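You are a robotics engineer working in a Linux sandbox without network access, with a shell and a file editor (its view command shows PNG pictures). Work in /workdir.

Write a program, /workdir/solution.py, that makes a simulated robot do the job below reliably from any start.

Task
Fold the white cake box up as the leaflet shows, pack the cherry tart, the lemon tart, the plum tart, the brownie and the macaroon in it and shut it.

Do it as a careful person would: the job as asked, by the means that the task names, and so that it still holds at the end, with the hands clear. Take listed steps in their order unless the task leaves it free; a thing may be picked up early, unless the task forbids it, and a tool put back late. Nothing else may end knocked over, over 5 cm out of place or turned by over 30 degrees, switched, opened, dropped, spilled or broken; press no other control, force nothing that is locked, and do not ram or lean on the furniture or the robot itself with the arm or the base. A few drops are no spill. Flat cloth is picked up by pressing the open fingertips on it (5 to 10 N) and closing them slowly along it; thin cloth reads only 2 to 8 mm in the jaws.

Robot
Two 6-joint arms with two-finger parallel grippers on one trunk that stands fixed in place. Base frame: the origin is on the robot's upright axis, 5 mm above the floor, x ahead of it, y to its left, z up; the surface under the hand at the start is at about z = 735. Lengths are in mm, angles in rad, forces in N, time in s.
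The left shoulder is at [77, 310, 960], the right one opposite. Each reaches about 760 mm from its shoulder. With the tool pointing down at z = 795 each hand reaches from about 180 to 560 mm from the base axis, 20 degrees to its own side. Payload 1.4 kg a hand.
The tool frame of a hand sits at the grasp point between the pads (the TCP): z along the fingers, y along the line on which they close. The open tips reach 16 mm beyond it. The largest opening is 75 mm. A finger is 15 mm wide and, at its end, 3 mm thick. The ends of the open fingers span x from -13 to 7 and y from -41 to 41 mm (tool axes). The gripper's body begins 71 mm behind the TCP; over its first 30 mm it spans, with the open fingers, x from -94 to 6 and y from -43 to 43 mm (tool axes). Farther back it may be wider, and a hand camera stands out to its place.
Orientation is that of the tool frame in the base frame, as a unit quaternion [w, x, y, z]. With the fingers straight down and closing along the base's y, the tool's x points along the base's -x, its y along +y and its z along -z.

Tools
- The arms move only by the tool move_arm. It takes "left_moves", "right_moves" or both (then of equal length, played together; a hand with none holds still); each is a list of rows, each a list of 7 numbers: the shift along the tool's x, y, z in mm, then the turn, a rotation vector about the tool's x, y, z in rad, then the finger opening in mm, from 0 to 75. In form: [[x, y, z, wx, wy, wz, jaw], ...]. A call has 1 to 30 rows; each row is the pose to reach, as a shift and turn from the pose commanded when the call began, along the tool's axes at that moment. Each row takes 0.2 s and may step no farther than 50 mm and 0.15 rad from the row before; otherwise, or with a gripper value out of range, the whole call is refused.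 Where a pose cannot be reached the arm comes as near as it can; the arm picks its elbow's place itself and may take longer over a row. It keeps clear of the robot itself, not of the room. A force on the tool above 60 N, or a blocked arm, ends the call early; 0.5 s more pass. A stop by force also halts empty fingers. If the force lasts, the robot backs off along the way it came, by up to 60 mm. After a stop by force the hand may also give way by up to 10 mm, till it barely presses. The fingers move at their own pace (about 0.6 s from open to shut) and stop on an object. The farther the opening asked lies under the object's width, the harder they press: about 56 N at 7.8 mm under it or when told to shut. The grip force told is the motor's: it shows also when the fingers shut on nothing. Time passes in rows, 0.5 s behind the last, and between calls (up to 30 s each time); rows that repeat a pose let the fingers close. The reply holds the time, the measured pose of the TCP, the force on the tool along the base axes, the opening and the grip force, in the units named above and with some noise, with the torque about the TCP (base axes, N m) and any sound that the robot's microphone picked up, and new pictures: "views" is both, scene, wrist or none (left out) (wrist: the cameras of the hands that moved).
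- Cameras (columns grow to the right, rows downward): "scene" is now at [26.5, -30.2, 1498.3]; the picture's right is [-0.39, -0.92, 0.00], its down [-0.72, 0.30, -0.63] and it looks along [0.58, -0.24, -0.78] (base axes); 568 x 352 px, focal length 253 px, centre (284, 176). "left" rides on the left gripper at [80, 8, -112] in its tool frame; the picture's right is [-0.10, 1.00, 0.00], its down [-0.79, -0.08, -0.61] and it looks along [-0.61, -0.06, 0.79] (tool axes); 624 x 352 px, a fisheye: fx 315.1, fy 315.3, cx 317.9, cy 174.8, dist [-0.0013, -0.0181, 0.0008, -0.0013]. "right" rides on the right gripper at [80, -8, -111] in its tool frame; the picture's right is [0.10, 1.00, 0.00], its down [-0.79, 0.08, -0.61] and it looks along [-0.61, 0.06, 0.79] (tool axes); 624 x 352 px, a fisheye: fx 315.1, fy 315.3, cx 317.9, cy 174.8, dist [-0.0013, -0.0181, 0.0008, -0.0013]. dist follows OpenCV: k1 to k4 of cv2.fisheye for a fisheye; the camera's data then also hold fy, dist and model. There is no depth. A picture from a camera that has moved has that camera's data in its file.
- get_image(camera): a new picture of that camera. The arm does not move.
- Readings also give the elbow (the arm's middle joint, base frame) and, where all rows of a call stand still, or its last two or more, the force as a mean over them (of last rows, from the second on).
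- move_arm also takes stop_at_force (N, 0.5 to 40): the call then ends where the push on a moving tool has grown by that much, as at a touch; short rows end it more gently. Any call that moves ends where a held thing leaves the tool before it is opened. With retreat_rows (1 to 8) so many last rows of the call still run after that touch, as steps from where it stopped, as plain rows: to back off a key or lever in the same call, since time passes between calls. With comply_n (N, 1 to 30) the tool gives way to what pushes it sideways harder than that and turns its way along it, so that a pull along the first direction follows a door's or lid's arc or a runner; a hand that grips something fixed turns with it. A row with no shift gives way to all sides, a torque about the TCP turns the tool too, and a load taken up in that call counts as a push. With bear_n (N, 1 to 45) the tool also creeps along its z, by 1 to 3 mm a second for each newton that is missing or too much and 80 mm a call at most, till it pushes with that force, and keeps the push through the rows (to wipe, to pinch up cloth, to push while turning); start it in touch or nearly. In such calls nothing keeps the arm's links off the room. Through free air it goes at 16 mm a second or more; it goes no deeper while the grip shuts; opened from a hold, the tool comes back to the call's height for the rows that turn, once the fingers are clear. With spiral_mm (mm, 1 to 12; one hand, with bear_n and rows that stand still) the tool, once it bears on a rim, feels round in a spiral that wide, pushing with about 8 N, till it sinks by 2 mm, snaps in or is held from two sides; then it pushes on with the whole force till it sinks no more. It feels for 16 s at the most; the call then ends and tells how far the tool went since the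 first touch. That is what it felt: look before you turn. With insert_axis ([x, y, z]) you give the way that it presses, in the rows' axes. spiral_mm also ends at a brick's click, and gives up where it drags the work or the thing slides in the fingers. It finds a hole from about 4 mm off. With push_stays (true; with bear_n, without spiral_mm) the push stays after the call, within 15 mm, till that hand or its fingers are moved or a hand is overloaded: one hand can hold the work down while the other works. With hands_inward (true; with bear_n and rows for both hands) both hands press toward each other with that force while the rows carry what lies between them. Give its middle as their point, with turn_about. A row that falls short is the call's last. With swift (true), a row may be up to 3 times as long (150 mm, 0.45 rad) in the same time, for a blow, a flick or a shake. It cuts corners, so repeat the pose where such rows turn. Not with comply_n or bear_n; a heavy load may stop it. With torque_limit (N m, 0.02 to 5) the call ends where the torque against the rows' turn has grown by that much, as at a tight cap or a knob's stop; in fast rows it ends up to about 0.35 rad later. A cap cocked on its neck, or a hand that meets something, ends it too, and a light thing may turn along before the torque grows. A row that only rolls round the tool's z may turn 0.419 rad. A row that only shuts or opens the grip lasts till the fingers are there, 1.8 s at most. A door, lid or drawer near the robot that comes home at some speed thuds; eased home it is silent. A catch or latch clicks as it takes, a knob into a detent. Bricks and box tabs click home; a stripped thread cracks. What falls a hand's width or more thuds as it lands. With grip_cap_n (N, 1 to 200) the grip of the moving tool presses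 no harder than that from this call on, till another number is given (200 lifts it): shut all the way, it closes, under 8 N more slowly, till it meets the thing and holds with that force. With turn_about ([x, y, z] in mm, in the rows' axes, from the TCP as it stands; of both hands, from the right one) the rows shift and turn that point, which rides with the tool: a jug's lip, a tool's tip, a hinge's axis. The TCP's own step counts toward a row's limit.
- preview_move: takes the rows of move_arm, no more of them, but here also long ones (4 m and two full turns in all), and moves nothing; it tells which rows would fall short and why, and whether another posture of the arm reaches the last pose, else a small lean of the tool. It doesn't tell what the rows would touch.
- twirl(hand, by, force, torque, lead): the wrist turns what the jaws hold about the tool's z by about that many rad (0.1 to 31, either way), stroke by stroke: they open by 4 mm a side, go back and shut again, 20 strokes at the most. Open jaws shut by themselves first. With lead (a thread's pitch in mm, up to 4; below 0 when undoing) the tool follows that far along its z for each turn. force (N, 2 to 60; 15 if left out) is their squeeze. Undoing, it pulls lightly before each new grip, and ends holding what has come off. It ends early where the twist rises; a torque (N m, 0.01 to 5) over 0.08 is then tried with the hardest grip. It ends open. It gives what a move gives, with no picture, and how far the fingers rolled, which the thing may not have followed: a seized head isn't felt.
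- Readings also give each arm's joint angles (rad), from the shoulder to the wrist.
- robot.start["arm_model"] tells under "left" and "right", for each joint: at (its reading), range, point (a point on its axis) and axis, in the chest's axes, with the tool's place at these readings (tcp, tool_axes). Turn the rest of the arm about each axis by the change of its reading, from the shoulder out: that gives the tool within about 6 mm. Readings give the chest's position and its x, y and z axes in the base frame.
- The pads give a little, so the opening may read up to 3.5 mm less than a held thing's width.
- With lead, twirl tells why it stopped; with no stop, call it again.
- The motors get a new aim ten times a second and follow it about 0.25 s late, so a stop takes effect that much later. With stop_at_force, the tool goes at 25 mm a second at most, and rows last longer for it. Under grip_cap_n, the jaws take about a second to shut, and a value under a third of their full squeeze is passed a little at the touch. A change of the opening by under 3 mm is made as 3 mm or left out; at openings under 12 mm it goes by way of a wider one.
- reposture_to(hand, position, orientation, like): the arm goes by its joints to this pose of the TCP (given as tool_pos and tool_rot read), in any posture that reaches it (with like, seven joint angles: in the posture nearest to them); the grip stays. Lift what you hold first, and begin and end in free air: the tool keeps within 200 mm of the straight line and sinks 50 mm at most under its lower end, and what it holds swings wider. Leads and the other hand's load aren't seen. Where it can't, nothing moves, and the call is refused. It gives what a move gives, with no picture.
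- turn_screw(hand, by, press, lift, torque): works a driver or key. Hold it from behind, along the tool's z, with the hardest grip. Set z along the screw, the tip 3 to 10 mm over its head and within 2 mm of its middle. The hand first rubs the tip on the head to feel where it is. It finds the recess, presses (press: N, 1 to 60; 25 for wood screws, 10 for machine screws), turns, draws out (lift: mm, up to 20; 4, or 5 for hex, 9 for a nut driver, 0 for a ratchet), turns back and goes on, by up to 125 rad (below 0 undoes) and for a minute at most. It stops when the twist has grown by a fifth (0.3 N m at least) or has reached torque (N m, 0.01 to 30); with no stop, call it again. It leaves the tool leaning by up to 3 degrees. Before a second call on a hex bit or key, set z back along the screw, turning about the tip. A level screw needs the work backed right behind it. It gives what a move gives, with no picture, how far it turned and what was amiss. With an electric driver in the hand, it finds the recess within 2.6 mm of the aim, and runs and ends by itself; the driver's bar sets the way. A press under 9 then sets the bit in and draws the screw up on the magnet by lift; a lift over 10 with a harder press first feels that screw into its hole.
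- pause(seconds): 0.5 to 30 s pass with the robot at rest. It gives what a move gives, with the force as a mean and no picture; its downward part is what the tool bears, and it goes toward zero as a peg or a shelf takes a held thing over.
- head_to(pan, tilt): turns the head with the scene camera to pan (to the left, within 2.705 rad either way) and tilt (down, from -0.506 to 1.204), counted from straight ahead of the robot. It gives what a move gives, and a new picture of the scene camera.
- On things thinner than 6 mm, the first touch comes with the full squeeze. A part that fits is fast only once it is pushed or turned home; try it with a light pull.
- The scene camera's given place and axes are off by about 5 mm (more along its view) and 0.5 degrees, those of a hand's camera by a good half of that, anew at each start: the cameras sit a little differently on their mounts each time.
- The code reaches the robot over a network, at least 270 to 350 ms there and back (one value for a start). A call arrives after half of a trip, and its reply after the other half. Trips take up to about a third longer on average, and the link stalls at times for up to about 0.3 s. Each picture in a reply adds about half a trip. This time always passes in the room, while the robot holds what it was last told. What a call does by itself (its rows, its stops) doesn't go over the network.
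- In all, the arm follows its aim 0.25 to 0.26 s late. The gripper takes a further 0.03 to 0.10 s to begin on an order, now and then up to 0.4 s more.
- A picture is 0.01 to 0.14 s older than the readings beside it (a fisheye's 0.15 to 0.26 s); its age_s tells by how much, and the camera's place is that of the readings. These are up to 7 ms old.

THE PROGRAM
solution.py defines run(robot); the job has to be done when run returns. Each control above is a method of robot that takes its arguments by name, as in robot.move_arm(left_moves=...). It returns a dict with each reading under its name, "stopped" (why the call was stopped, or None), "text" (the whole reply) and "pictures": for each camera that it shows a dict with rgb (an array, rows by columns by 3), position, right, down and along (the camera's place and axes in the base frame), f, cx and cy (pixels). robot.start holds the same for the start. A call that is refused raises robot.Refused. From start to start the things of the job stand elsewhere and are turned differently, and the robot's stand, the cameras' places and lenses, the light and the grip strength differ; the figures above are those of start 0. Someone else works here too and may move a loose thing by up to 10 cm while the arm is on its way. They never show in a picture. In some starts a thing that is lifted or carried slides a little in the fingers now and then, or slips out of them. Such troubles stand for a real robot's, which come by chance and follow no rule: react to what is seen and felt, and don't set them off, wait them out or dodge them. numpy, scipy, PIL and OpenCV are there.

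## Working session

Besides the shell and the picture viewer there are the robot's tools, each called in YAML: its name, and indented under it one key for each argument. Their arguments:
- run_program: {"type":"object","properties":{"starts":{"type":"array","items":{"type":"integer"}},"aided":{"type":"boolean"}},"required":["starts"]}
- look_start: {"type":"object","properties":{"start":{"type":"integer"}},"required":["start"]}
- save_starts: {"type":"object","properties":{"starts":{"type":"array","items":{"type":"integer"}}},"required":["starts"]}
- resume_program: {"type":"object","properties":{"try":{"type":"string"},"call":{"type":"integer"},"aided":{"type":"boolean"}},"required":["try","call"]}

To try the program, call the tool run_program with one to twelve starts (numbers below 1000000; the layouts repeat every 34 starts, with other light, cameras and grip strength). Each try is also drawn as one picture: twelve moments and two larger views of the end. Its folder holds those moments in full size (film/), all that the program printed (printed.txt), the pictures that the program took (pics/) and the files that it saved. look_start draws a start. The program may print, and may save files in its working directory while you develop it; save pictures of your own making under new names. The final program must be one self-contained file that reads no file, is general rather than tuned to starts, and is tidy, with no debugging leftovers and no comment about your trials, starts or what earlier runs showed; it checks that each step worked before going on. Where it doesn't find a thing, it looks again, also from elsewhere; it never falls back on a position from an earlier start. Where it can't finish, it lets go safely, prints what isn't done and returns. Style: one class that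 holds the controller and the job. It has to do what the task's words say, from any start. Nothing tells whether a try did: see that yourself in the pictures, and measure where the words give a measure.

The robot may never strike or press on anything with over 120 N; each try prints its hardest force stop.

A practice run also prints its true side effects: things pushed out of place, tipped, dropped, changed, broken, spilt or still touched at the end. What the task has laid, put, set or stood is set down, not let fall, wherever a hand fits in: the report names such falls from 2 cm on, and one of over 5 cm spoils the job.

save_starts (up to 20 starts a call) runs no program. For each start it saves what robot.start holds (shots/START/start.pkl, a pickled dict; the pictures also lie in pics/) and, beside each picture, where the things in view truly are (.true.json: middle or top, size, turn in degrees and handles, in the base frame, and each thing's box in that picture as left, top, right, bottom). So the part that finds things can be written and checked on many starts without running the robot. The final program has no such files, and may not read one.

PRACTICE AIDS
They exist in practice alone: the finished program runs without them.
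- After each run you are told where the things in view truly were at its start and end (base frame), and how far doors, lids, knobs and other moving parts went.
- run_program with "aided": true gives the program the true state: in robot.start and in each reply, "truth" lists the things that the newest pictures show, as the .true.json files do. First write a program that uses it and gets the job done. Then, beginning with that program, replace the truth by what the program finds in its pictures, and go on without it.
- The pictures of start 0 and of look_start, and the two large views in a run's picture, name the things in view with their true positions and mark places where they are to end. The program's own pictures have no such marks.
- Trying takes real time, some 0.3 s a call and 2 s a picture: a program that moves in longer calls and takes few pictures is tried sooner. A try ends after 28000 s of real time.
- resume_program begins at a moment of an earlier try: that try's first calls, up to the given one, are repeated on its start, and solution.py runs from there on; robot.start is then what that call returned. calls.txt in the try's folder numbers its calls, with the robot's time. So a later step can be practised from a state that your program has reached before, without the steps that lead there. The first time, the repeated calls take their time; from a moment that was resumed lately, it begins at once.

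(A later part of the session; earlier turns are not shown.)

```bash
cd /workdir/dev; cat p4_fold.py
```

```text
    # ------------------------------------------------------------------ placing fingers at a crease

    def crease(self, name, along=0.):
        """A frame on the underside of a panel's crease: x along it, y away from the parent, z up from the parent."""
        parent, point, away, _ = PANELS[name]
        R = np.array([[away[1], -away[0], 0], [*away, 0], UP]).T
        return self.box() @ self.panel_poses()[parent] @ pose(R, [*point, 0]) @ pose(p=[along, 0, 0])

    def swung(self, name, angle):
        """The motion that swings a panel up about its crease."""
        return self.crease(name) @ pose(about([1, 0, 0], angle)) @ inverse(self.crease(name))

    @staticmethod
    def fingertip(frame, stance, point, tilt, jaw, force=(0, 0), offset=0.):
        """The end of the fingers at a point (out, up) from a crease, exerting a force (out, up) there.

        The jaws close across the crease, and the tilt raises the outer finger. The offset tells how far
        outward from the middle of the jaws the point lies.
        """
        R = about([1, 0, 0], tilt)
        point, force = np.array([stance.along, *point]), frame[:3, 1:3] @ force
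        M = (frame @ pose(R @ about([0, 1, 0], -stance.flip * stance.pitch), point + .1 * abs(stance.pitch) * R[:, 2])
             @ pose(np.diag([-stance.flip, stance.flip, -1.]), [0, -offset, 0]) @ pose(p=-TIP))
        return Way(M, float(np.clip(jaw, 0, 75)), np.r_[force, np.cross(apply(frame, point) - M[:3, 3], force)])

    def astride(self, frame, stance, inset, tilt, jaw, height=0., press=0., share=0., shove=0.):
        """The inner fingertip on the card inside a crease, the outer one beyond it, where it bears a share of the press."""
        way = self.fingertip(frame, stance, (-inset - 2.5, CARD + height), tilt, jaw, (-shove, -press), -jaw / 2 - 2.5)
        return way._replace(push=way.push - np.r_[0, 0, 0, share * press * jaw * frame[:3, 0]])

    @staticmethod
    def stances(hands, alongs, pitches):
        """All stances of these kinds, those from early in each list first."""
        stances = [Stance(*kind) for kind in product(hands, (1, -1), alongs, pitches)]
        return sorted(stances, key=lambda s: 3 * hands.index(s.hand) + .7 * alongs.index(s.along) + 2 * pitches.index(s.pitch))

    def hover(self, hand, make, views='both'):
        """Brings a hand to the waypoint that make() gives and looks, till the box is seen to have stayed."""
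        for _ in range(4):
            way = make()
            self.see(self.travel(hand, way.pose, way.jaw, hold=2, views=views, grip=200))
            if np.linalg.norm(gap(way.pose, make().pose) * [1, 1, .3, 100, 100, 100]) < 15:
                return
        raise Trouble('the box keeps moving')

    # ------------------------------------------------------------------ bending a flap against a braced finger

    def profile(self, name):
        """Length and angle of a flap out to the corner that a finger takes; how far out and up the flap reaches."""
        poses = self.panel_poses()
        to_crease = inverse(self.crease(name)) @ self.box()
        chain = {'top': ('top', 'inner'), 'front': ('front', 'top', 'inner')}.get(name, (name,))
        ends = [apply(to_crease @ poses[part], [*(np.add(PANELS[part][1], LENGTH[part] * np.array(PANELS[part][2]))), CARD / 2])
                for part in chain]
        y, z = ends[int(name == 'top' or name == 'front' and self.angle(name) < FLAT)][1:] - [0, CARD / 2]
        return np.hypot(y, z), np.degrees(np.arctan2(z, y)), max(0., *(end[1] for end in ends)), max(end[2] for end in ends)

    @staticmethod
    def stroke(length, inset, start, target):
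        """Tilts, jaw openings and flap angles of a stroke.

        The hand first rolls the flap up without sliding on its edge; if the flap is then steep enough
        to slide, the jaws close on to the target.
        """
        def edge(angle, tilt):
            """The opening at which the outer finger touches the flap, and how far up the finger its edge lies."""
            root = polar(CARD / 2, angle - 90 - tilt) + polar(inset + 2.5, -tilt) + polar(CARD / 2, -90 - tilt)
            end = root + polar(length, angle - tilt)
            at_tip = root[0] + (end[0] - root[0]) * np.clip(-root[1] / (end[1] - root[1] + 1e-9), 0, 1)
            return max(end[0], at_tip if angle > 90 else 0) - 2.5, end[1]

        first = -np.degrees(np.arctan2(CARD, length + inset + 6)) if start < FLAT else 0.
        path, angle, grip = [], start, edge(start, first)[1]
        for tilt in np.linspace(first, TILT, 9):
            while angle < min(target, 88 + tilt) and edge(angle + .5, tilt)[1] <= grip:
                angle += .5
            path.append((tilt, edge(angle, tilt)[0], angle))
        if angle > STEEP:
            path += [(TILT, edge(step, TILT)[0], step) for step in np.linspace(angle, target, int(abs(target - angle) / 9) + 2)[1:]]
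        return path

    def flap_stance(self, name, alongs=None):
        frame, points = self.crease(name), self.obstacles(box=False)

        def room(stance):
            at = partial(self.astride, frame, stance, 36)
            ways = [self.astride(frame, stance, 22, HEEL, 75, press=PRESS, share=.5), at(TILT, 18, press=PRESS),
                    at(TILT, 60, press=PRESS), at(0, 75, 90 if name == 'front' else 75)]
            least = self.room(stance.hand, ways, points)
            return least + 12 * (least > 8 and not stance.pitch)

        alongs = alongs or {'side': (0, -25, 25, -50, 50), 'wing': (0, -25, 25), 'flap': (0, -25, 25)}.get(name[:4], (0,))
        return self.roomiest(self.stances(('right', 'left'), alongs, (0, 12, 22)), room)

    def side_stance(self, pick):
        """Of the sides still to be folded, the one that pick (max or min) takes by its room."""
        names = sorted(('sideR', 'sideL'), key=self.angle)
        plans = {name: self.flap_stance(name) for name in names[:1 + int(self.angle(names[1]) < 74)]}
        name = pick(sorted(plans, reverse=True), key=lambda each: min(plans[each][0], AMPLE))
        return plans[name][0], (name, plans[name][1])

    def level_on(self, hand, at, axis):
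        """Rolls a pressing hand from its outer fingertip towards the inner one. Returns the tilt at which both bear."""
        most = -np.inf
        for tilt in np.arange(HEEL, 1.5, .7):
            moment = axis @ self.move(**{hand: [at(tilt)]})[hand + '_moment']
            most = max(most, moment)
            if moment < most - .6:
                return tilt - .35
        return HEEL + 1 if most < 0 else -2.

    def approach(self, name, stance, target):
        """Brings a hand over a flap. Returns the stroke to make and the maker of its waypoints."""
        def plan():
            length, start, extent, height = self.profile(name)
            inset = min(48. if name == 'front' else 36., 68 - extent)
            at = partial(self.astride, self.crease(name), stance, inset)
            return at(0, 75, max(height + 20, 58)), self.stroke(length, inset, max(0., start), target + start - self.angle(name)), at

        off = np.linalg.norm(gap(self.goal[stance.hand].pose, plan()[0].pose) * [1, 1, .3, 100, 100, 100])
        if off > 25 or stance.hand in self.adrift:
            self.hover(stance.hand, lambda: plan()[0])
        return plan()

    def prise(self, name, stance, misses):
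        """Lifts a flat flap by friction on its edge, with the outer fingertip starting on the table. Returns as bend does.

        The top of the front wall is pinched gently, or the crease next to it would bend in its stead.
        """
        def bearable(press):
            way = at(HEEL, 75, press=press, share=.5)
            return self.off_trunk(hand, way) > 2 and (press <= PRESS + 6 or self.give(hand, self.joints(hand), way.push)[1] < .19)

        above, ((_, width, start), *path), at = self.approach(name, stance, 90)
        hand, gentle, spare = stance.hand, name == 'top', at.args[2] - 10
        pinch, gentle_pinch, most, shove = PRISES[misses]
        press = next((press for press in np.arange(most - 6 * gentle, PRESS, -3) if bearable(press)), PRESS)
        pressing, shove = partial(at, jaw=75, press=press, share=.5), shove - 3 * self.slippery
        self.move(**{hand: [above, at(HEEL, 75, 10), at(HEEL, 75, 2)._replace(speed=30), pressing(HEEL)]}, speed=100)
        first = self.level_on(hand, pressing, self.crease(name)[:3, 0])
        ways = [pressing(first + 6.5 * part, share=.5 - .2 * part, shove=shove * min(6 * part, 1))._replace(jaw=width - spare)
                for part in np.linspace(-.25, 1, 21).clip(0) ** 1.5]
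        path = [point for point in path if first + 7 < point[0] and (gentle or abs(stance.along) > 90 or point[0] < 17)]
        ways += [pressing(tilt, jaw=jaw, share=.35 * (1 - tilt / TILT), shove=shove)._replace(jaw=jaw - spare) for tilt, jaw, _ in path]
        self.move(**{hand: ways}, speed=20, grip=gentle_pinch if gentle else pinch)
        return path[-1][2] - start + self.angle(name), at

    def bend(self, name, stance, target):
        """One stroke on a flap that stands off the table; it stays held. Returns the angle planned and the maker of the waypoints."""
        above, ((_, width, start), *path), at = self.approach(name, stance, target)
        _, last_jaw, last_angle = path[-1]
        reached, low = last_angle - start + self.angle(name), name not in ('front', 'top') and start < 20
        through, spare = reached > target - 3, 9 + 9 * low
        ways = [above._replace(speed=100), at(0, 75, 11)._replace(speed=100), at(0, 75, -1)._replace(speed=30), at(0, 75, press=PRESS),
                *[at(0, width, press=PRESS)._replace(jaw=width - spare)] * 5]
        for tilt, jaw, angle in path:
            pinch = jaw - spare * (angle < last_angle - 5 or not through)
            way = at(tilt, jaw, press=PRESS, shove=-1.5 * self.slippery)
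            ways.append(way._replace(jaw=float(np.clip(pinch, last_jaw * through, 75))))
        self.move(**{stance.hand: ways}, speed=45 - 15 * low, hold=8 if through else 1, grip=8 if name == 'top' else 13 + 2 * low)
        return reached, at

    def unbend(self, hand, at, height):
        """Lets a bent flap go, rises and takes pictures."""
        jaw, tilt = self.reading[hand + '_gripper_width'], np.degrees(np.linalg.norm(gap(at(0, 75).pose, self.goal[hand].pose)[3:]))
        ways = [at(tilt - 4, min(jaw + 15, 75), press=PRESS), at(tilt / 2, min(max(jaw + 15, 65), 75), press=PRESS / 2),
                at(0, 75, press=8), at(0, 75, 3), at(0, 75, height)]
        return self.move(**{hand: ways}, speed=90, hold=2, grip=200, views='both')

    def stroke_flap(self, name, stance, misses):
        """Prises a flap up or bends it on, lets it go and sees where it rests. Once the card has slid, strokes hold it back."""
        before = self.angle(name)
        if name != 'front' and before < FLAT + 9 * (misses > 0):
            reached, at = self.prise(name, stance, misses)
        else:
            reached, at = self.bend(name, stance, FOLDS[name.rstrip('RL')][0])
        drift = gap(self.tool(stance.hand), self.goal[stance.hand].pose)[:3] @ self.crease(name)[:3, 1]
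        self.slippery |= drift > 20 and not misses
        reply = self.unbend(stance.hand, at, 90 if name == 'front' else 65)
        ears = [NAMES[index] for index in self.carried(name)[1:]] if abs(stance.along) > 90 else []
        self.loosen(**{name: (max(before, SET * (min(reached, 150) - FLEX)), 8)})
        self.see(reply, name, *ears, highest=self.angle(name) + 16)

    def coax(self, name):
        """Lifts a flap on whose edge the fingers slip: by tipping the box if a wall stands to take it by, else by an ear."""
        self.stubborn |= name != 'top'
        if self.angle(HANDLES[name][0]) > 70:
            return self.tip_box(name, self.room_for(self.tip_stances, name))
        for misses in (1, 1, 2):
            if self.angle(name) < FLAT:
                stance = self.room_for(self.flap_stance, name, (108, -104) if name == 'sideR' else (-108, 104))
                self.call_up(stance.hand)
                self.stroke_flap(name, stance._replace(along=stance.along + 5 * stance.flip * (stance.pitch > 0)), misses)

    def fold_flap(self, name, stance):
        """Strokes a flap till it is seen to rest steeply enough. The stance is chosen anew when the box has slid."""
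        _, wanted, enough = FOLDS[name.rstrip('RL')]
        misses, coaxings, place = 0, 2 * (name in HANDLES and self.failures != 2), self.x[PLACE]
        self.call_up(stance.hand)
        for _ in range(18):
            before = self.angle(name)
            if before >= (enough if misses else wanted) or misses == len(PRISES):
                break
            if coaxings and before < 5 and (misses > 1 or self.stubborn):
                self.coax(name)
                stance, coaxings = None, coaxings - 1
            else:
                if not stance or np.linalg.norm((self.x[PLACE] - place) * [1, 1, 150]) > 25:
                    stance, place = self.room_for(self.flap_stance, name), self.x[PLACE]
                    self.call_up(stance.hand)
                self.stroke_flap(name, stance, misses)
            misses = (misses + 1) * (self.angle(name) < before + 2)
        if self.angle(name) < enough:
            raise Trouble('a flap springs back too far')

    # ------------------------------------------------------------------ holding the card down

    def holding(self, hold, height=0., press=0.):
        """Both fingertips on the card, or at a height above it."""
        frame = self.box() @ pose(about(UP, hold.heading), [hold.u, hold.v, CARD])
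        return self.fingertip(frame, Stance(hold.hand, -1, 0, hold.pitch), (0, height), 0, hold.jaw, (0, -press))

    def hold_room(self, hold, points, other, apart=0.):
        """The room for a hold while the other hand is at a waypoint; the hands are to keep so far apart besides."""
        held = self.holding(hold, 0, PRESS)
        least = self.room(hold.hand, [held], points, other) if self.ease(hold.hand, self.holding(hold, 65)) > 0 else -1
        if least > 0:
            least = min(least, cdist(self.arm_points(hold.hand, held)[0], self.arm_points(OTHER[hold.hand], other)[0]).min() - apart)
        return least

    def hold_down(self, hold, press=PRESS):
        at = partial(self.holding, hold)
        self.hover(hold.hand, lambda: at(65))
        self.move(**{hold.hand: [at(65), at(6), at(-1)._replace(speed=30), at(0, press)]}, speed=100, hold=1)

    def lift_off(self, hand):
        """Stops pressing, opens the jaws if they grip, and parks the hand."""
        way, width = self.goal[hand], self.reading[hand + '_gripper_width']
        jaw = min(width + 18, 75.) if width > 3 else way.jaw
        if way.push.any() or jaw > way.jaw + 3:
            self.move(**{hand: [way._replace(jaw=jaw), way._replace(jaw=jaw, push=way.push / 6), Way(way.pose, jaw)]}, hold=1)
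        self.park(hand)

    # ------------------------------------------------------------------ bending a flat flap by tipping the box
< truncated lines 246-310 >
...f name.startswith('bear') else 22.5
        end = 36 + .6 * stance.pitch if stance.flip == sense else 52 - .3 * stance.pitch
        path = finer([(-31, 43, end), (2 - flare, 10 + flare, end), (16, 10 + flare, end - 6),
                      (28, 10 + flare, end - 21), (33, 9 + flare, 5), (28, 4, -18), (pinch, 1.5, -28)], 3)
        away = finer([path[-1], (30, 2, -24), (52, 2, -20)], 3)
        return (at(*path[0], 62), [at(*point) for point in path],
                [at(*point) for point in away] + [at(52, 16, -20), at(52, 16, -20, 62), at(37, 38, 5, 75)])

    def ear_stances(self, name):
        """A stance at the ear for one hand, and a hold on the card for the other."""
        points, ways, holds = self.obstacles(box=False), {}, {}
        aside = -45 * np.sign(PANELS[name][1][0])
        places = {'left': (-60, -115) if name.startswith('bear') else (-162,),
                  'right': (190,) if name.startswith('bear') else (60, 115)}
        for hand, heading in zip(HANDS, (-90, 90)):
            options = [Hold(hand, u, v, heading + turn, pitch)
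                       for pitch, u, v, turn in product((38, 25), (0, aside), places[hand], (0, -30, 30)) if v > -160 or not turn]
            holds[OTHER[hand]] = options
        alone, chosen = {}, {}

        def hold_room(stance, hold):
            held = self.holding(hold, 0, PRESS)
            if hold not in alone:
                alone[hold] = self.room(hold.hand, [held, self.holding(hold, 65)], points)
            return min(alone[hold], self.room(stance.hand, ways[stance], points, held) - 8) if alone[hold] > 0 else alone[hold]

        def room(stance):
            above, sweep, away = self.ear_ways(name, stance)
            ways[stance] = [away[-3], away[-1], *sweep[::6], above]
            least = self.room(stance.hand, ways[stance], points)
            if least > 0:
                least, chosen[stance] = self.roomiest(holds[stance.hand], partial(hold_room, stance))
            return least

        least, stance = self.roomiest(self.stances(('right', 'left'), [0], (20, 30, 10)), room)
        return least, (chosen.get(stance), stance)

    def fold_ear(self, name, choice):
        hold, stance = choice
        hand, enough = stance.hand, 85 if name.startswith('bear') else 66
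        for each in HANDS:
            self.calibrate(each)
        self.park(hand)
        self.hold_down(hold)
        for _ in range(3):
            if self.angle(name) < enough:
                self.hover(hand, lambda: self.ear_ways(name, stance)[0])
                above, sweep, away = self.ear_ways(name, stance)
                self.move(**{hand: [above] + sweep}, speed=60, hold=5, grip=10)
                reply = self.move(**{hand: away}, speed=80, hold=2, grip=200, views='both')
                self.loosen(**{name: (enough + 8, 8)})
                self.see(reply, PANELS[name][0], name)
        if self.angle(name) < enough:
            raise Trouble('an ear springs back too far')
        self.park(hand)
        self.lift_off(hold.hand)

    # ------------------------------------------------------------------ the front wall

    def roll_ways(self, stance):
        """With the outer fingertip braced at the front wall's foot, the inner one levels the inner wall and rolls it over."""
        frame = self.crease('front')

        def at(lean, jaw, foot=(4, 0), force=(0, 0)):
            return self.fingertip(frame, stance, foot, -lean, jaw, force, jaw / 2 + 2.5)

        path = finer([(62, 60), (51, 57), (42, 60), (35, 54), (30, 47), (26, 39), (22, 31), (17, 23)], 3)
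        level = [at(*path[0], (32, 8)), at(*path[0], (8, 1)), at(*path[0], force=(-5, -8)),
                 *(at(*point, force=(-9, -13)) for point in path[:7]), at(*path[6], force=(-8, -20))]
        return at(56, 60, (62, 40)), level, [at(*point, force=(-5, -30)) for point in path[6:]]

    def upright(self, stance):
        """The room and the stance for the same hand when it stands upright over the front wall, which may give way."""
        return self.roomiest([stance._replace(pitch=stance.pitch + more) for more in (0, 8, 16, 24)], lambda option: min(
            self.ease(stance.hand, self.fingertip(self.crease('front'), option, point, 0, 40)) for point in ((-14, 8), (-4, 70))))

    def roll_stances(self):
        """Stances of the hand that holds the front wall up and of the one that rolls the inner wall over.

        Where the holder's fingers widen towards a side wall, it has to lean well away from that.
        """
        frame, points = self.crease('front'), self.obstacles(box=False)

        def room(pair):
            holder, roller = pair
            at = partial(self.astride, frame, holder, 34)
            held = at(TILT + 4, 52, press=PRESS)
            least = self.room(holder.hand, [held, at(0, 75, press=PRESS), at(0, 75, 90)], points)
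            if least < 0:
                return least
            above, level, roll = self.roll_ways(roller)
            return min(least, self.room(roller.hand, [above, *level[:2], *roll[::5]], points, held), self.upright(roller)[0])

        return self.roomiest([(holder, roller) for roller in self.stances(['left'], (45, -45), (0, 12, 24))
                              for holder in self.stances(['right'], [-50 * np.sign(roller.along)], (12, 22, 8))
                              if holder.pitch > 8 or holder.flip * holder.along < 0], room)

    def level_inner_wall(self, holder, roller):
        """Brings the rolling hand on to the wall that the other holds up. The box gives way a little, as both hands feel."""
        above = self.roll_ways(roller)[0]
        self.see(self.travel(roller.hand, above.pose, above.jaw, hold=2, views='both'), 'top')
        above, level, _ = self.roll_ways(roller)
        pivot = apply(self.tool(holder.hand), TIP)
        self.move(**{roller.hand: [above] + level}, speed=60, hold=1)
        shift = apply(self.tool(holder.hand), TIP) - pivot
        tips = apply(self.tool(roller.hand), TIP + np.outer([-.5, .5], [0, level[-1].jaw, 0])) - shift
        turn = min(0., apply(inverse(self.crease('front')), tips)[:, 1].max()) / (roller.along - holder.along)
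        self.x[PLACE] = *(pivot + shift + rotation(turn * UP) @ (self.x[:3] - pivot))[:2], self.x[5] + turn

    def roll_down(self, holder, roller):
        """One hand holds the front wall up while the other rolls the inner wall down over the ears, and stays there."""
        hand = roller.hand
        self.park(hand)
        _, held = self.bend('front', holder, FOLDS['front'][0])
        self.loosen(front=(81, 3), fearR=(93, 6), fearL=(93, 6))
        self.level_inner_wall(holder, roller); rep(self,'left','front',*WATCH)
        _, level, roll = self.roll_ways(roller)
        held = partial(self.astride, self.crease('front'), *held.args[1:])
        back, jaw = partial(self.astride, self.crease('front'), holder, 48), self.goal[holder.hand].jaw + 4
        ways = [held(TILT, jaw, press=PRESS), held(TILT, jaw, press=3), held(TILT - 2, jaw, 2), back(20, 69, 2),
                back(20, 69, press=PRESS), back(TILT, 60, press=PRESS)]
        self.move(**{holder.hand: ways}, speed=50, hold=2, grip=10); rep(self,'left','front',*WATCH)
        for _ in range(3):
            try:
                self.move(**{hand: roll}, speed=45, hold=3, grip=40); rep(self,'left','front',*WATCH)
            except Trouble:  # The jolt of the wall snapping over can halt the arms.
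                self.move(**{hand: roll[-1:], holder.hand: ways[-1:]}, speed=45, hold=3); rep(self,'left','front',*WATCH)
            if self.reading[hand + '_gripper_width'] < roll[-1].jaw + 6:
                break
            undo = [way._replace(push=way.push / 5) for way in roll[-1:] * 3 + roll[::-2]]
            self.move(**{hand: undo + level[-2:]}, speed=45, hold=3); rep(self,'left','front',*WATCH)
        else:
            self.move(**{hand: level[::-1]}, speed=60)
            raise Trouble('the inner wall does not roll over')
        self.hold_middle(holder, roller)

    def hold_middle(self, holder, roller):
        """The holding hand lets the front wall go and holds the floor down in its middle, out of the other hand's way."""
        back, middle = (partial(self.astride, self.crease('front'), holder, inset, TILT, 75) for inset in (48, 95))
        ways = [*[back(press=PRESS)] * 3, back(press=6), back(4), back(20), middle(20), middle(-1)._replace(speed=40), middle(press=14)]
        rolled = self.goal[roller.hand]
        self.move(**{roller.hand: [rolled._replace(push=rolled.push / 3)], holder.hand: ways}, speed=80); rep(self,'left','front',*WATCH)
        self.loosen(**LOCKED)

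    def squeeze_home(self, stance):
        """The jaws squeeze and rock the double wall till its tabs are over their slots, then ease off and let them sink in.

        The fingertips stay well above the floor, or the inner one would get caught in a slot.
        """
        def at(height, tilt, jaw, press=0., out=-3.4):
            return self.fingertip(frame, stance, (out, height), tilt, jaw, (0, -press))

        hand, frame = stance.hand, self.crease('front')
        for height in range(16, 46, 5):
            self.move(**{hand: [at(height, -2, 32, out=-12)]}, speed=70, hold=1); rep(self,'left','front',*WATCH)
            if apply(inverse(frame) @ self.tool(hand), TIP)[2] > 13:
                break
        for _ in range(4):
            self.move(**{hand: [at(15, -2, 0)]}, speed=70, hold=6, grip=200); rep(self,'left','front',*WATCH)
            for _ in range(3):
                if self.reading[hand + '_gripper_width'] > 9.5:
                    rocking = ((-7, 5), (-7, 5), (0, 15), (10, 20), (10, 20), (10, 20), (0, 5))
                    ways = [at(15, tilt, 0, press) for tilt, press in rocking]
                    ways = [way for way in ways if self.solve(hand, way.pose, leeway=.1) is not None]
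                    with suppress(Trouble):  # Rocking part of the way helps too.
                        self.move(**{hand: ways or [at(15, -2, 0)]}, speed=45, hold=1); rep(self,'left','front',*WATCH)
            for jaw, press in ((0, 3), (13, 0)):
                self.move(**{hand: [at(14, 1, 0, press), at(14, 1, jaw, press)]}, hold=4, grip=1); rep(self,'left','front',*WATCH)
            if self.clicks > 1:
                break
        ways = [*[at(14, 0, 13)] * 2, *[at(14, 0, 75)] * 5, at(70, 0, 75)]
        self.see(self.move(**{hand: ways}, speed=80, hold=2, grip=9, views='both'), 'front', 'inner'); rep(self,'left','front',*WATCH)

    def press_home(self):
        """Both open fingertips press on the top of the double wall, over its tabs, if a hand has room for that."""
        def room(option):
            return self.room(option.hand, [self.holding(option, 42, 15), self.holding(option, 75)], points)

        points = self.obstacles(box=False)
        least, hold = self.roomiest([Hold(hand, 0, -80, heading, pitch)
                                     for pitch, hand, heading in product((0, 12, 24), HANDS, (90, -90))], room)
        if least > 0:
            self.park(OTHER[hold.hand])
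            self.hover(hold.hand, lambda: self.holding(hold, 75))
            ways = [self.holding(hold, 75)]
            for v in (-79, -83, -75):
                at = partial(self.holding, hold._replace(v=v))
                ways += [at(52), at(42)._replace(speed=30), *[at(42, 17)] * 4, at(42), at(55)]
            self.move(**{hold.hand: ways + ways[:1]}, speed=80); rep(self,hold.hand,'front',*WATCH)

    def double_wall(self, pair):
        """Rolls the inner wall down, if it is not, and locks its tabs in the floor."""
        def over(height):
            return self.fingertip(self.crease('front'), stance, (-12, height), 0, 50)

        holder, roller = pair
        stance = self.upright(roller)[1]
        if self.clicks < 2:
            if self.angle('front') + self.angle('top') + self.angle('inner') > 245:
                self.park(holder.hand)
                self.hover(roller.hand, lambda: over(70))
                self.move(**{roller.hand: [over(70), over(16)]}, speed=80)
            else:
                self.roll_down(holder, roller)
            self.squeeze_home(self.upright(roller)[1] or stance)
            self.park(roller.hand)
            self.lift_off(holder.hand)
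        if self.clicks or self.angle('front') > 80:
            self.press_home()
        if self.clicks < 2:
            raise Trouble('the tabs did not click home')
        self.loosen(**LOCKED)
        self.rims = self.rim_points(locked=True)

    # ------------------------------------------------------------------ the back wall

    def raise_ways(self, wing, stance):
        """A hand takes the lid by a wing, swings it up about the back crease, lets it back to where it rests and leaves."""
        def at(angle, lift=0., jaw=0., height=11.):
            frame = self.swung('back', max(0., angle - self.angle('back'))) @ self.crease(wing)
            return self.fingertip(frame, stance, (0, height), 0, jaw, (0, lift))

        swing = finer([(0, 0), (12, 7), (28, 7), (56, 4), (85, 4), (85, 4), (60, 2), (35, 0)], 3)
        return [at(0, 0, 40, 62), at(0, 0, 40), *[at(0)] * 8], [at(*point) for point in swing], [*[at(35, 0, 36)] * 4, at(35, 0, 36, 70)]

    def raise_stances(self):
        """A hold on the floor for the left hand, and a wing with a stance at it for the right one."""
        points, chosen = self.obstacles(box=False), {}

        def room(option):
            take, swing, leave = self.raise_ways(*option)
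            least = self.room('right', [take[0], *swing[::6], leave[-1]], points)
            if least > 0:
                aside = -30 * np.sign(PANELS[option[0]][1][0])
                holds = [Hold('left', aside, v, heading, pitch) for v in (40, 25) for pitch in (30, 38) for heading in (-90, -75, -60, -120)]
                own, chosen[option] = self.roomiest(holds, lambda hold: self.hold_room(hold, points, swing[12]))
                least = min(least, own)
            return least

        options = [(wing, Stance('right', -side, along * side, -backward))
                   for backward, along in product((33, 24), (9, 30)) for wing, side in (('wingR', 1), ('wingL', -1))]
        least, option = self.roomiest(options, room)
        return least, (chosen.get(option), option)

    def raise_back(self, choice):
        hold, option = choice
        self.park('right')
        self.hold_down(hold)
        self.hover('right', lambda: self.raise_ways(*option)[0][0])
        take, swing, leave = self.raise_ways(*option)
        self.move(right=take + swing, speed=60, grip=30)
        reply = self.move(right=leave, speed=80, hold=2, grip=200, views='both')
        self.loosen(back=(35, 8))
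        self.see(reply, 'back')
        if self.angle('back') + self.angle('lid') < 27:
            raise Trouble('the back wall did not come up')
        self.park('right')
        self.lift_off('left')
```

```bash
cd /workdir/dev; sed -n 244,312p p4_fold.py
```

```text
    # ------------------------------------------------------------------ bending a flat flap by tipping the box

    def tip_ways(self, name, wall, stance, most):
        """A hand takes the box by a wall, tips it about a flap's crease, sets it down and leaves."""
        def at(angle, jaw=0., height=18.):
            return self.fingertip(self.swung(name, -angle) @ self.crease(wall), stance, (1, height), 0, jaw, (0, min(angle, 4)))

        return ([at(0, 44, 70), at(0, 44), *[at(0)] * 8], [at(angle) for angle in np.linspace(0, most, 7)],
                [*[at(0, 44)] * 4, at(0, 44, 70)])

    def tip_stances(self, name):
        """A hold on a flap's crease for one hand; for the other one a wall, a stance and the angle by which to tip the box."""
        points, chosen = self.obstacles(box=False), {}
        _, (u, v), (side, _), _ = PANELS[name]
        if side:
            hand, forward, kinds = 'left', 40, product((38, 25, 12), [(u, max(v, 50))], 90 - side * np.array([30, 60, 0]))
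        else:
            hand, forward, kinds = 'right', -40, product([38], product((0, -30, 30), [v + 1]), (-90, -60, -120))
        holds = [Hold(OTHER[hand], *(spot - polar(5.5, heading)), heading, pitch, 0) for pitch, spot, heading in kinds]

        def room(option):
            take, swing, _ = self.tip_ways(name, *option)
            card = apply(self.swung(name, -option[2]), self.box_points())
            far = card[np.linalg.norm(card - swing[-1].pose[:3, 3], axis=1) > 110]
            least = min(self.room(hand, [take[0], *swing[::3]], points), self.room(hand, swing[-1:], far))
            if least > 0:
                high = np.vstack([points, card[card[:, 2] > self.x[2] + 25]])
                own, chosen[option] = self.roomiest(holds, lambda hold: self.hold_room(hold, high, swing[-1], 26))
                least = min(least, own)
            return least + 12 * (least > 8)

        least, option = self.roomiest([(wall, stance, most) for most in (45, 38, 32) for wall in HANDLES[name]
                                       for stance in self.stances([hand], (forward * PANELS[wall][2][0], 0), (0, 15, 28, -20))], room)
        return least, (chosen.get(option), option)

    def tip_box(self, name, choice):
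        """While one hand holds a flap's crease on the table, the other tips the box, so that the table bends the flap."""
        hold, option = choice
        hand = OTHER[hold.hand]
        self.calibrate(hand)
        self.call_up(hold.hand)
        self.hold_down(hold, 15)
        self.hover(hand, lambda: self.tip_ways(name, *option)[0][0])
        take, swing, leave = self.tip_ways(name, *option)
        self.move(**{hand: take}, speed=60, grip=30)
        with suppress(Trouble):
            self.move(**{hand: swing}, speed=60)
        self.move(**{hand: swing[4::-1] + leave}, speed=60)
        self.park(hand)
        self.lift_off(hold.hand)
        self.loosen(**{name: (SET * (option[2] - FLEX), 8)})
        above = self.vantage(hold.hand, self.crease(name)[:3, 3], 200)
        self.see(self.travel(hold.hand, above, 75., hold=2, views='both'), name, highest=50)

    # ------------------------------------------------------------------ the ears

    def ear_ways(self, name, stance):
        """The back of the inner finger hooks the ear round, the jaws pinch it to its side wall and let it go."""
        side = PANELS[name][0]
        frame, sense = self.crease(side), -np.prod(np.sign(PANELS[name][1]))
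        flare = LENGTH[side] * np.cos(np.radians(np.clip(self.angle(side), 75, 90)))

        def at(inner, outer, beyond, height=12):
            return self.astride(frame, stance._replace(along=sense * (83.2 + beyond)), inner, 0, inner + outer, height)

        pinch = 6.5 if name.startswith('bear') else 22.5
        end = 36 + .6 * stance.pitch if stance.flip == sense else 52 - .3 * stance.pitch
        path = finer([(-31, 43, end), (2 - flare, 10 + flare, end), (16, 10 + flare, end - 6),
```

```bash
cd /workdir/dev; cat nt.sh; ./nt.sh 178_150 0 170 | cut -c1-220
```

```text
#!/bin/bash
# compact notes: nt.sh RUN_START [from] [to]
r=${1%_*}; n=${1#*_}
sed -E 's/ ?ERR top [0-9\/]+ ERR inner [0-9\/]+//; s/ ?ERR box\[[^]]*\] -?[0-9.]+ t0//; s/  +/ /g; s/\[ /[/g' /workdir/runs/${r}_start$n/notes.txt | grep -vE '^ ?[0-9]+ see 0\.(7[2-9]|[89][0-9]) *$' | awk -v a=${2:-0} -v b=${3:-9999} '$1>=a && $1<=b' | cut -c1-${W:-170}
 3 tips right True [1.7 -1.1 -6. ]
 3 see 0.94 moved [-10.8 2.2 -0.6] 
 6 tips left True [4.9 -6.3 -13.3]
 6 see 0.95 moved [4.6 -10.6 -0.9] 
 7 see 0.96 moved [-1.2 -3.9 0.3] 
 7 FOLD ONE SIDE UP (sideR r+1/50/0) room 27 cpu 0
 9 see 0.97 moved [-2.7 5.6 -0.2] 
 14 level -3.7 P30 10,9,8,-6
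 15 bend sideR plan 29 lift 62 19.8
 16 see 0.97 sideR=11 moved [-5.3 1.1 0.1] 
 18 bend sideR plan 66 jaw 39 w 54 g 10.3
 19 see 0.94 sideR=28 
 20 bend sideR plan 95 jaw 37 w 44 g 6.4
 21 see 0.86 sideR=42 moved [8.7 -5.4 -2.4] 
 23 bend sideR plan 163 jaw 13 w 16 g 6.7
 24 see 0.83 sideR=76 
 26 bend sideR plan 163 jaw 13 w 13 g 6.2
 27 see 0.82 sideR=82 
 29 bend sideR plan 163 jaw 13 w 20 g 9.5
 30 see 0.83 sideR=83 ERR fearR 0/-5 ERR bearR -0/-5
 30 FOLD THE OTHER SIDE UP (sideL r+1/50/0) room 22 cpu 0
 39 level -2.3 P30 9,9,9,8,9,-11
 40 bend sideL plan 29 lift 62 17.2
 41 see 0.84 sideL=9 
 43 bend sideL plan 64 jaw 40 w 41 g 6.7
 43 drift 14
 44 see 0.84 sideL=26 moved [-25.7 7.4 -0.9] 
 44 r+1/0/0 room 26 cpu 0
 46 bend sideL plan 91 jaw 39 w 46 g 4.9
 46 drift 14
 47 see 0.77 sideL=40 moved [-24.8 4.7 -0.1] 
 50 bend sideL plan 163 jaw 13 w 24 g 8.2
 50 drift 13
 51 see 0.67 sideL=77 moved [-8.8 -0.2 -0.2] 
 51 r-1/0/0 room 33 cpu 0
 55 bend sideL plan 163 jaw 13 w 23 g 12.0
 56 see 0.76 sideL=82 
 58 bend sideL plan 163 jaw 13 w 22 g 10.4
 59 see 0.77 sideL=85 ERR fearL 0/-6 ERR bearL 0/-6
 59 SLIDE [323. -274. 159.8] -> [385. -225. 177.]
 59 grip (sideL r+1/0/0 0) 15 of 15
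 61 see 0.70 ERR fearL 0/-6 ERR bearL 0/-6
 64 see 0.73 ERR fearL 0/-6 ERR bearL 0/-6
 64 FOLD THE RIGHT BACK EAR IN ((left -45 -115 -60 25 75) r+1/0/10) room 16 cpu 15
 68 see 0.63 moved [1. 9.7 -0. ] ERR fearR 0/-5 ERR fearL 0/-6 ERR bearL 0/-6
 70 see 0.71 moved [-1.4 -11.4 0.3] ERR fearR 0/-5 ERR bearR -0/-5 ERR fearL 0/-6
 72 see 0.75 sideR=83 bearR=91 ERR fearR 0/-5 ERR fearL 0/-6
 75 SLIDE [384.3 -227.4 176.7] -> [355. -275. 169.]
 75 grip (sideR r+1/0/0 0) 13 of 13
 76 see 0.72 ERR fearR 0/-5
 79 see 0.73 ERR fearR 0/-5
 79 FOLD THE LEFT BACK EAR IN ((left 45 -60 -90 38 75) r+1/0/20) room 29 cpu 25
 82 see 0.64 moved [8.6 11.7 -0.4] ERR fearR 0/-5 ERR fearL 0/-6 ERR bearL 0/-6
 83 see 0.62 ERR fearR 0/-5 ERR fearL 0/-6 ERR bearL 0/-6
 86 see 0.73 moved [-9.7 -17.1 0.4] ERR fearR 0/-7 ERR fearL 0/-6 ERR bearL 0/-6
 87 see 0.77 ERR fearR 0/-7 ERR fearL 0/-6 ERR bearL 0/-6
 89 see 0.85 sideL=84 bearL=92 ERR fearR 0/-7 ERR fearL 0/-6
 94 FOLD THE RIGHT FRONT EAR IN ((right 0 60 90 38 75) l-1/0/30) room 11 cpu 1
 97 see 0.72 moved [6.5 14.2 -0.5] ERR fearR 0/-7
 98 see 0.67 ERR fearR 0/-7
100 see 0.67 sideR=80 fearR=13 moved [3.2 -1.8 0.4] ERR fearR 13/-4
101 see 0.65 moved [-4.7 -0.2 -0.4] ERR fearR 12/-4
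103 see 0.67 sideR=80 fearR=13 moved [5.3 0.3 0.6] ERR fearR 13/-4
104 see 0.66 moved [-4.3 0.3 -0.5] ERR fearR 13/-4
106 see 0.68 sideR=82 fearR=14 ERR fearR 14/-4
106 FAIL an ear springs back too far ['fold_ear:1419']
110 see 0.87 sideR=64 fearR=-0 moved [-3.6 -13.1 0.4] ERR sideR 64/81
111 see 0.83 sideR=80 fearR=5 ERR fearR 5/-4
111 FOLD THE RIGHT FRONT EAR IN ((right 0 60 90 38 75) l-1/0/30) room 12 cpu 1
114 see 0.67 moved [4.7 13.2 -0.4] ERR fearR 5/-4
115 see 0.70 ERR fearR 5/-4
117 see 0.63 sideR=82 fearR=90 ERR fearR 90/-4
120 FOLD THE LEFT FRONT EAR IN ((left 45 -162 -90 38 75) r-1/0/30) room 7 cpu 0
121 see 0.58 ERR fearR 90/-4 ERR fearL 0/-6
123 see 0.59 moved [-1.8 -10.4 0.9] ERR fearR 90/-4 ERR fearL 0/-6
125 FAIL the box does not look as it should ['fold_ear:1417', 'see:2394', 'see:914']
129 see 0.73 sideL=88 fearL=-1 moved [-61.4 -18.4 10.4] 
130 see 0.75 sideL=86 fearL=-0 ERR fearR 93/-5
130 SLIDE [290. -292.1 180.2] -> [340. -225. 185.]
130 grip (sideL r+1/0/0 0) 13 of 13
134 FOLD THE LEFT FRONT EAR IN ((right 0 60 90 38 75) l+1/0/30) room 18 cpu 5
136 see 0.70 
139 see 0.61 moved [1.2 13. -0.4] 
141 see 0.63 sideL=84 fearL=-0 ERR fearL -0/-6
142 see 0.61 ERR fearL -0/-6
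144 see 0.63 sideL=84 fearL=0 ERR fearL 0/-6
145 see 0.61 ERR fearL -0/-6
147 see 0.63 sideL=84 fearL=-0 ERR fearL -0/-6
147 FAIL an ear springs back too far ['fold_ear:1419']
151 see 0.73 sideL=84 fearL=-0 moved [-1.7 -12.9 0.3] 
153 see 0.72 sideL=84 fearL=-6 moved [-0.9 4. -0.4] ERR fearR 88/-5
153 FOLD THE LEFT FRONT EAR IN ((right 0 60 90 38 75) l+1/0/30) room 18 cpu 0
155 see 0.70 
158 see 0.62 moved [1.1 10.9 -0.3] 
160 see 0.63 sideL=84 fearL=-0 ERR fearL -0/-6
161 see 0.62 moved [-3.1 -0.2 -0.1] 
163 see 0.64 sideL=84 fearL=0 moved [3.3 0.5 0.2] ERR fearL 0/-6
164 see 0.62 moved [-3.1 -0.5 -0.2] ERR fearL -0/-6
166 see 0.63 sideL=84 fearL=-0 ERR fearL -0/-6
166 FAIL an ear springs back too far ['fold_ear:1419']
170 see 0.72 sideL=84 fearL=-0 moved [-1.9 -11.6 0.1] 
```

```bash
cd /workdir/dev; rm -f /tmp/*.png; ./mk.sh; python3 ov.py 2 1.3 178_150:slr:98 178_150:slr:139; grep -n "" ../runs/178_start150/calls.txt | sed -n 98,103p | cut -c1-400
```

```text
98:98 456.1 s move_arm
99:99 464.2 s move_arm
100:100 468.5 s move_arm
101:101 473.1 s move_arm
102:102 481.3 s move_arm
103:103 485.6 s move_arm
```

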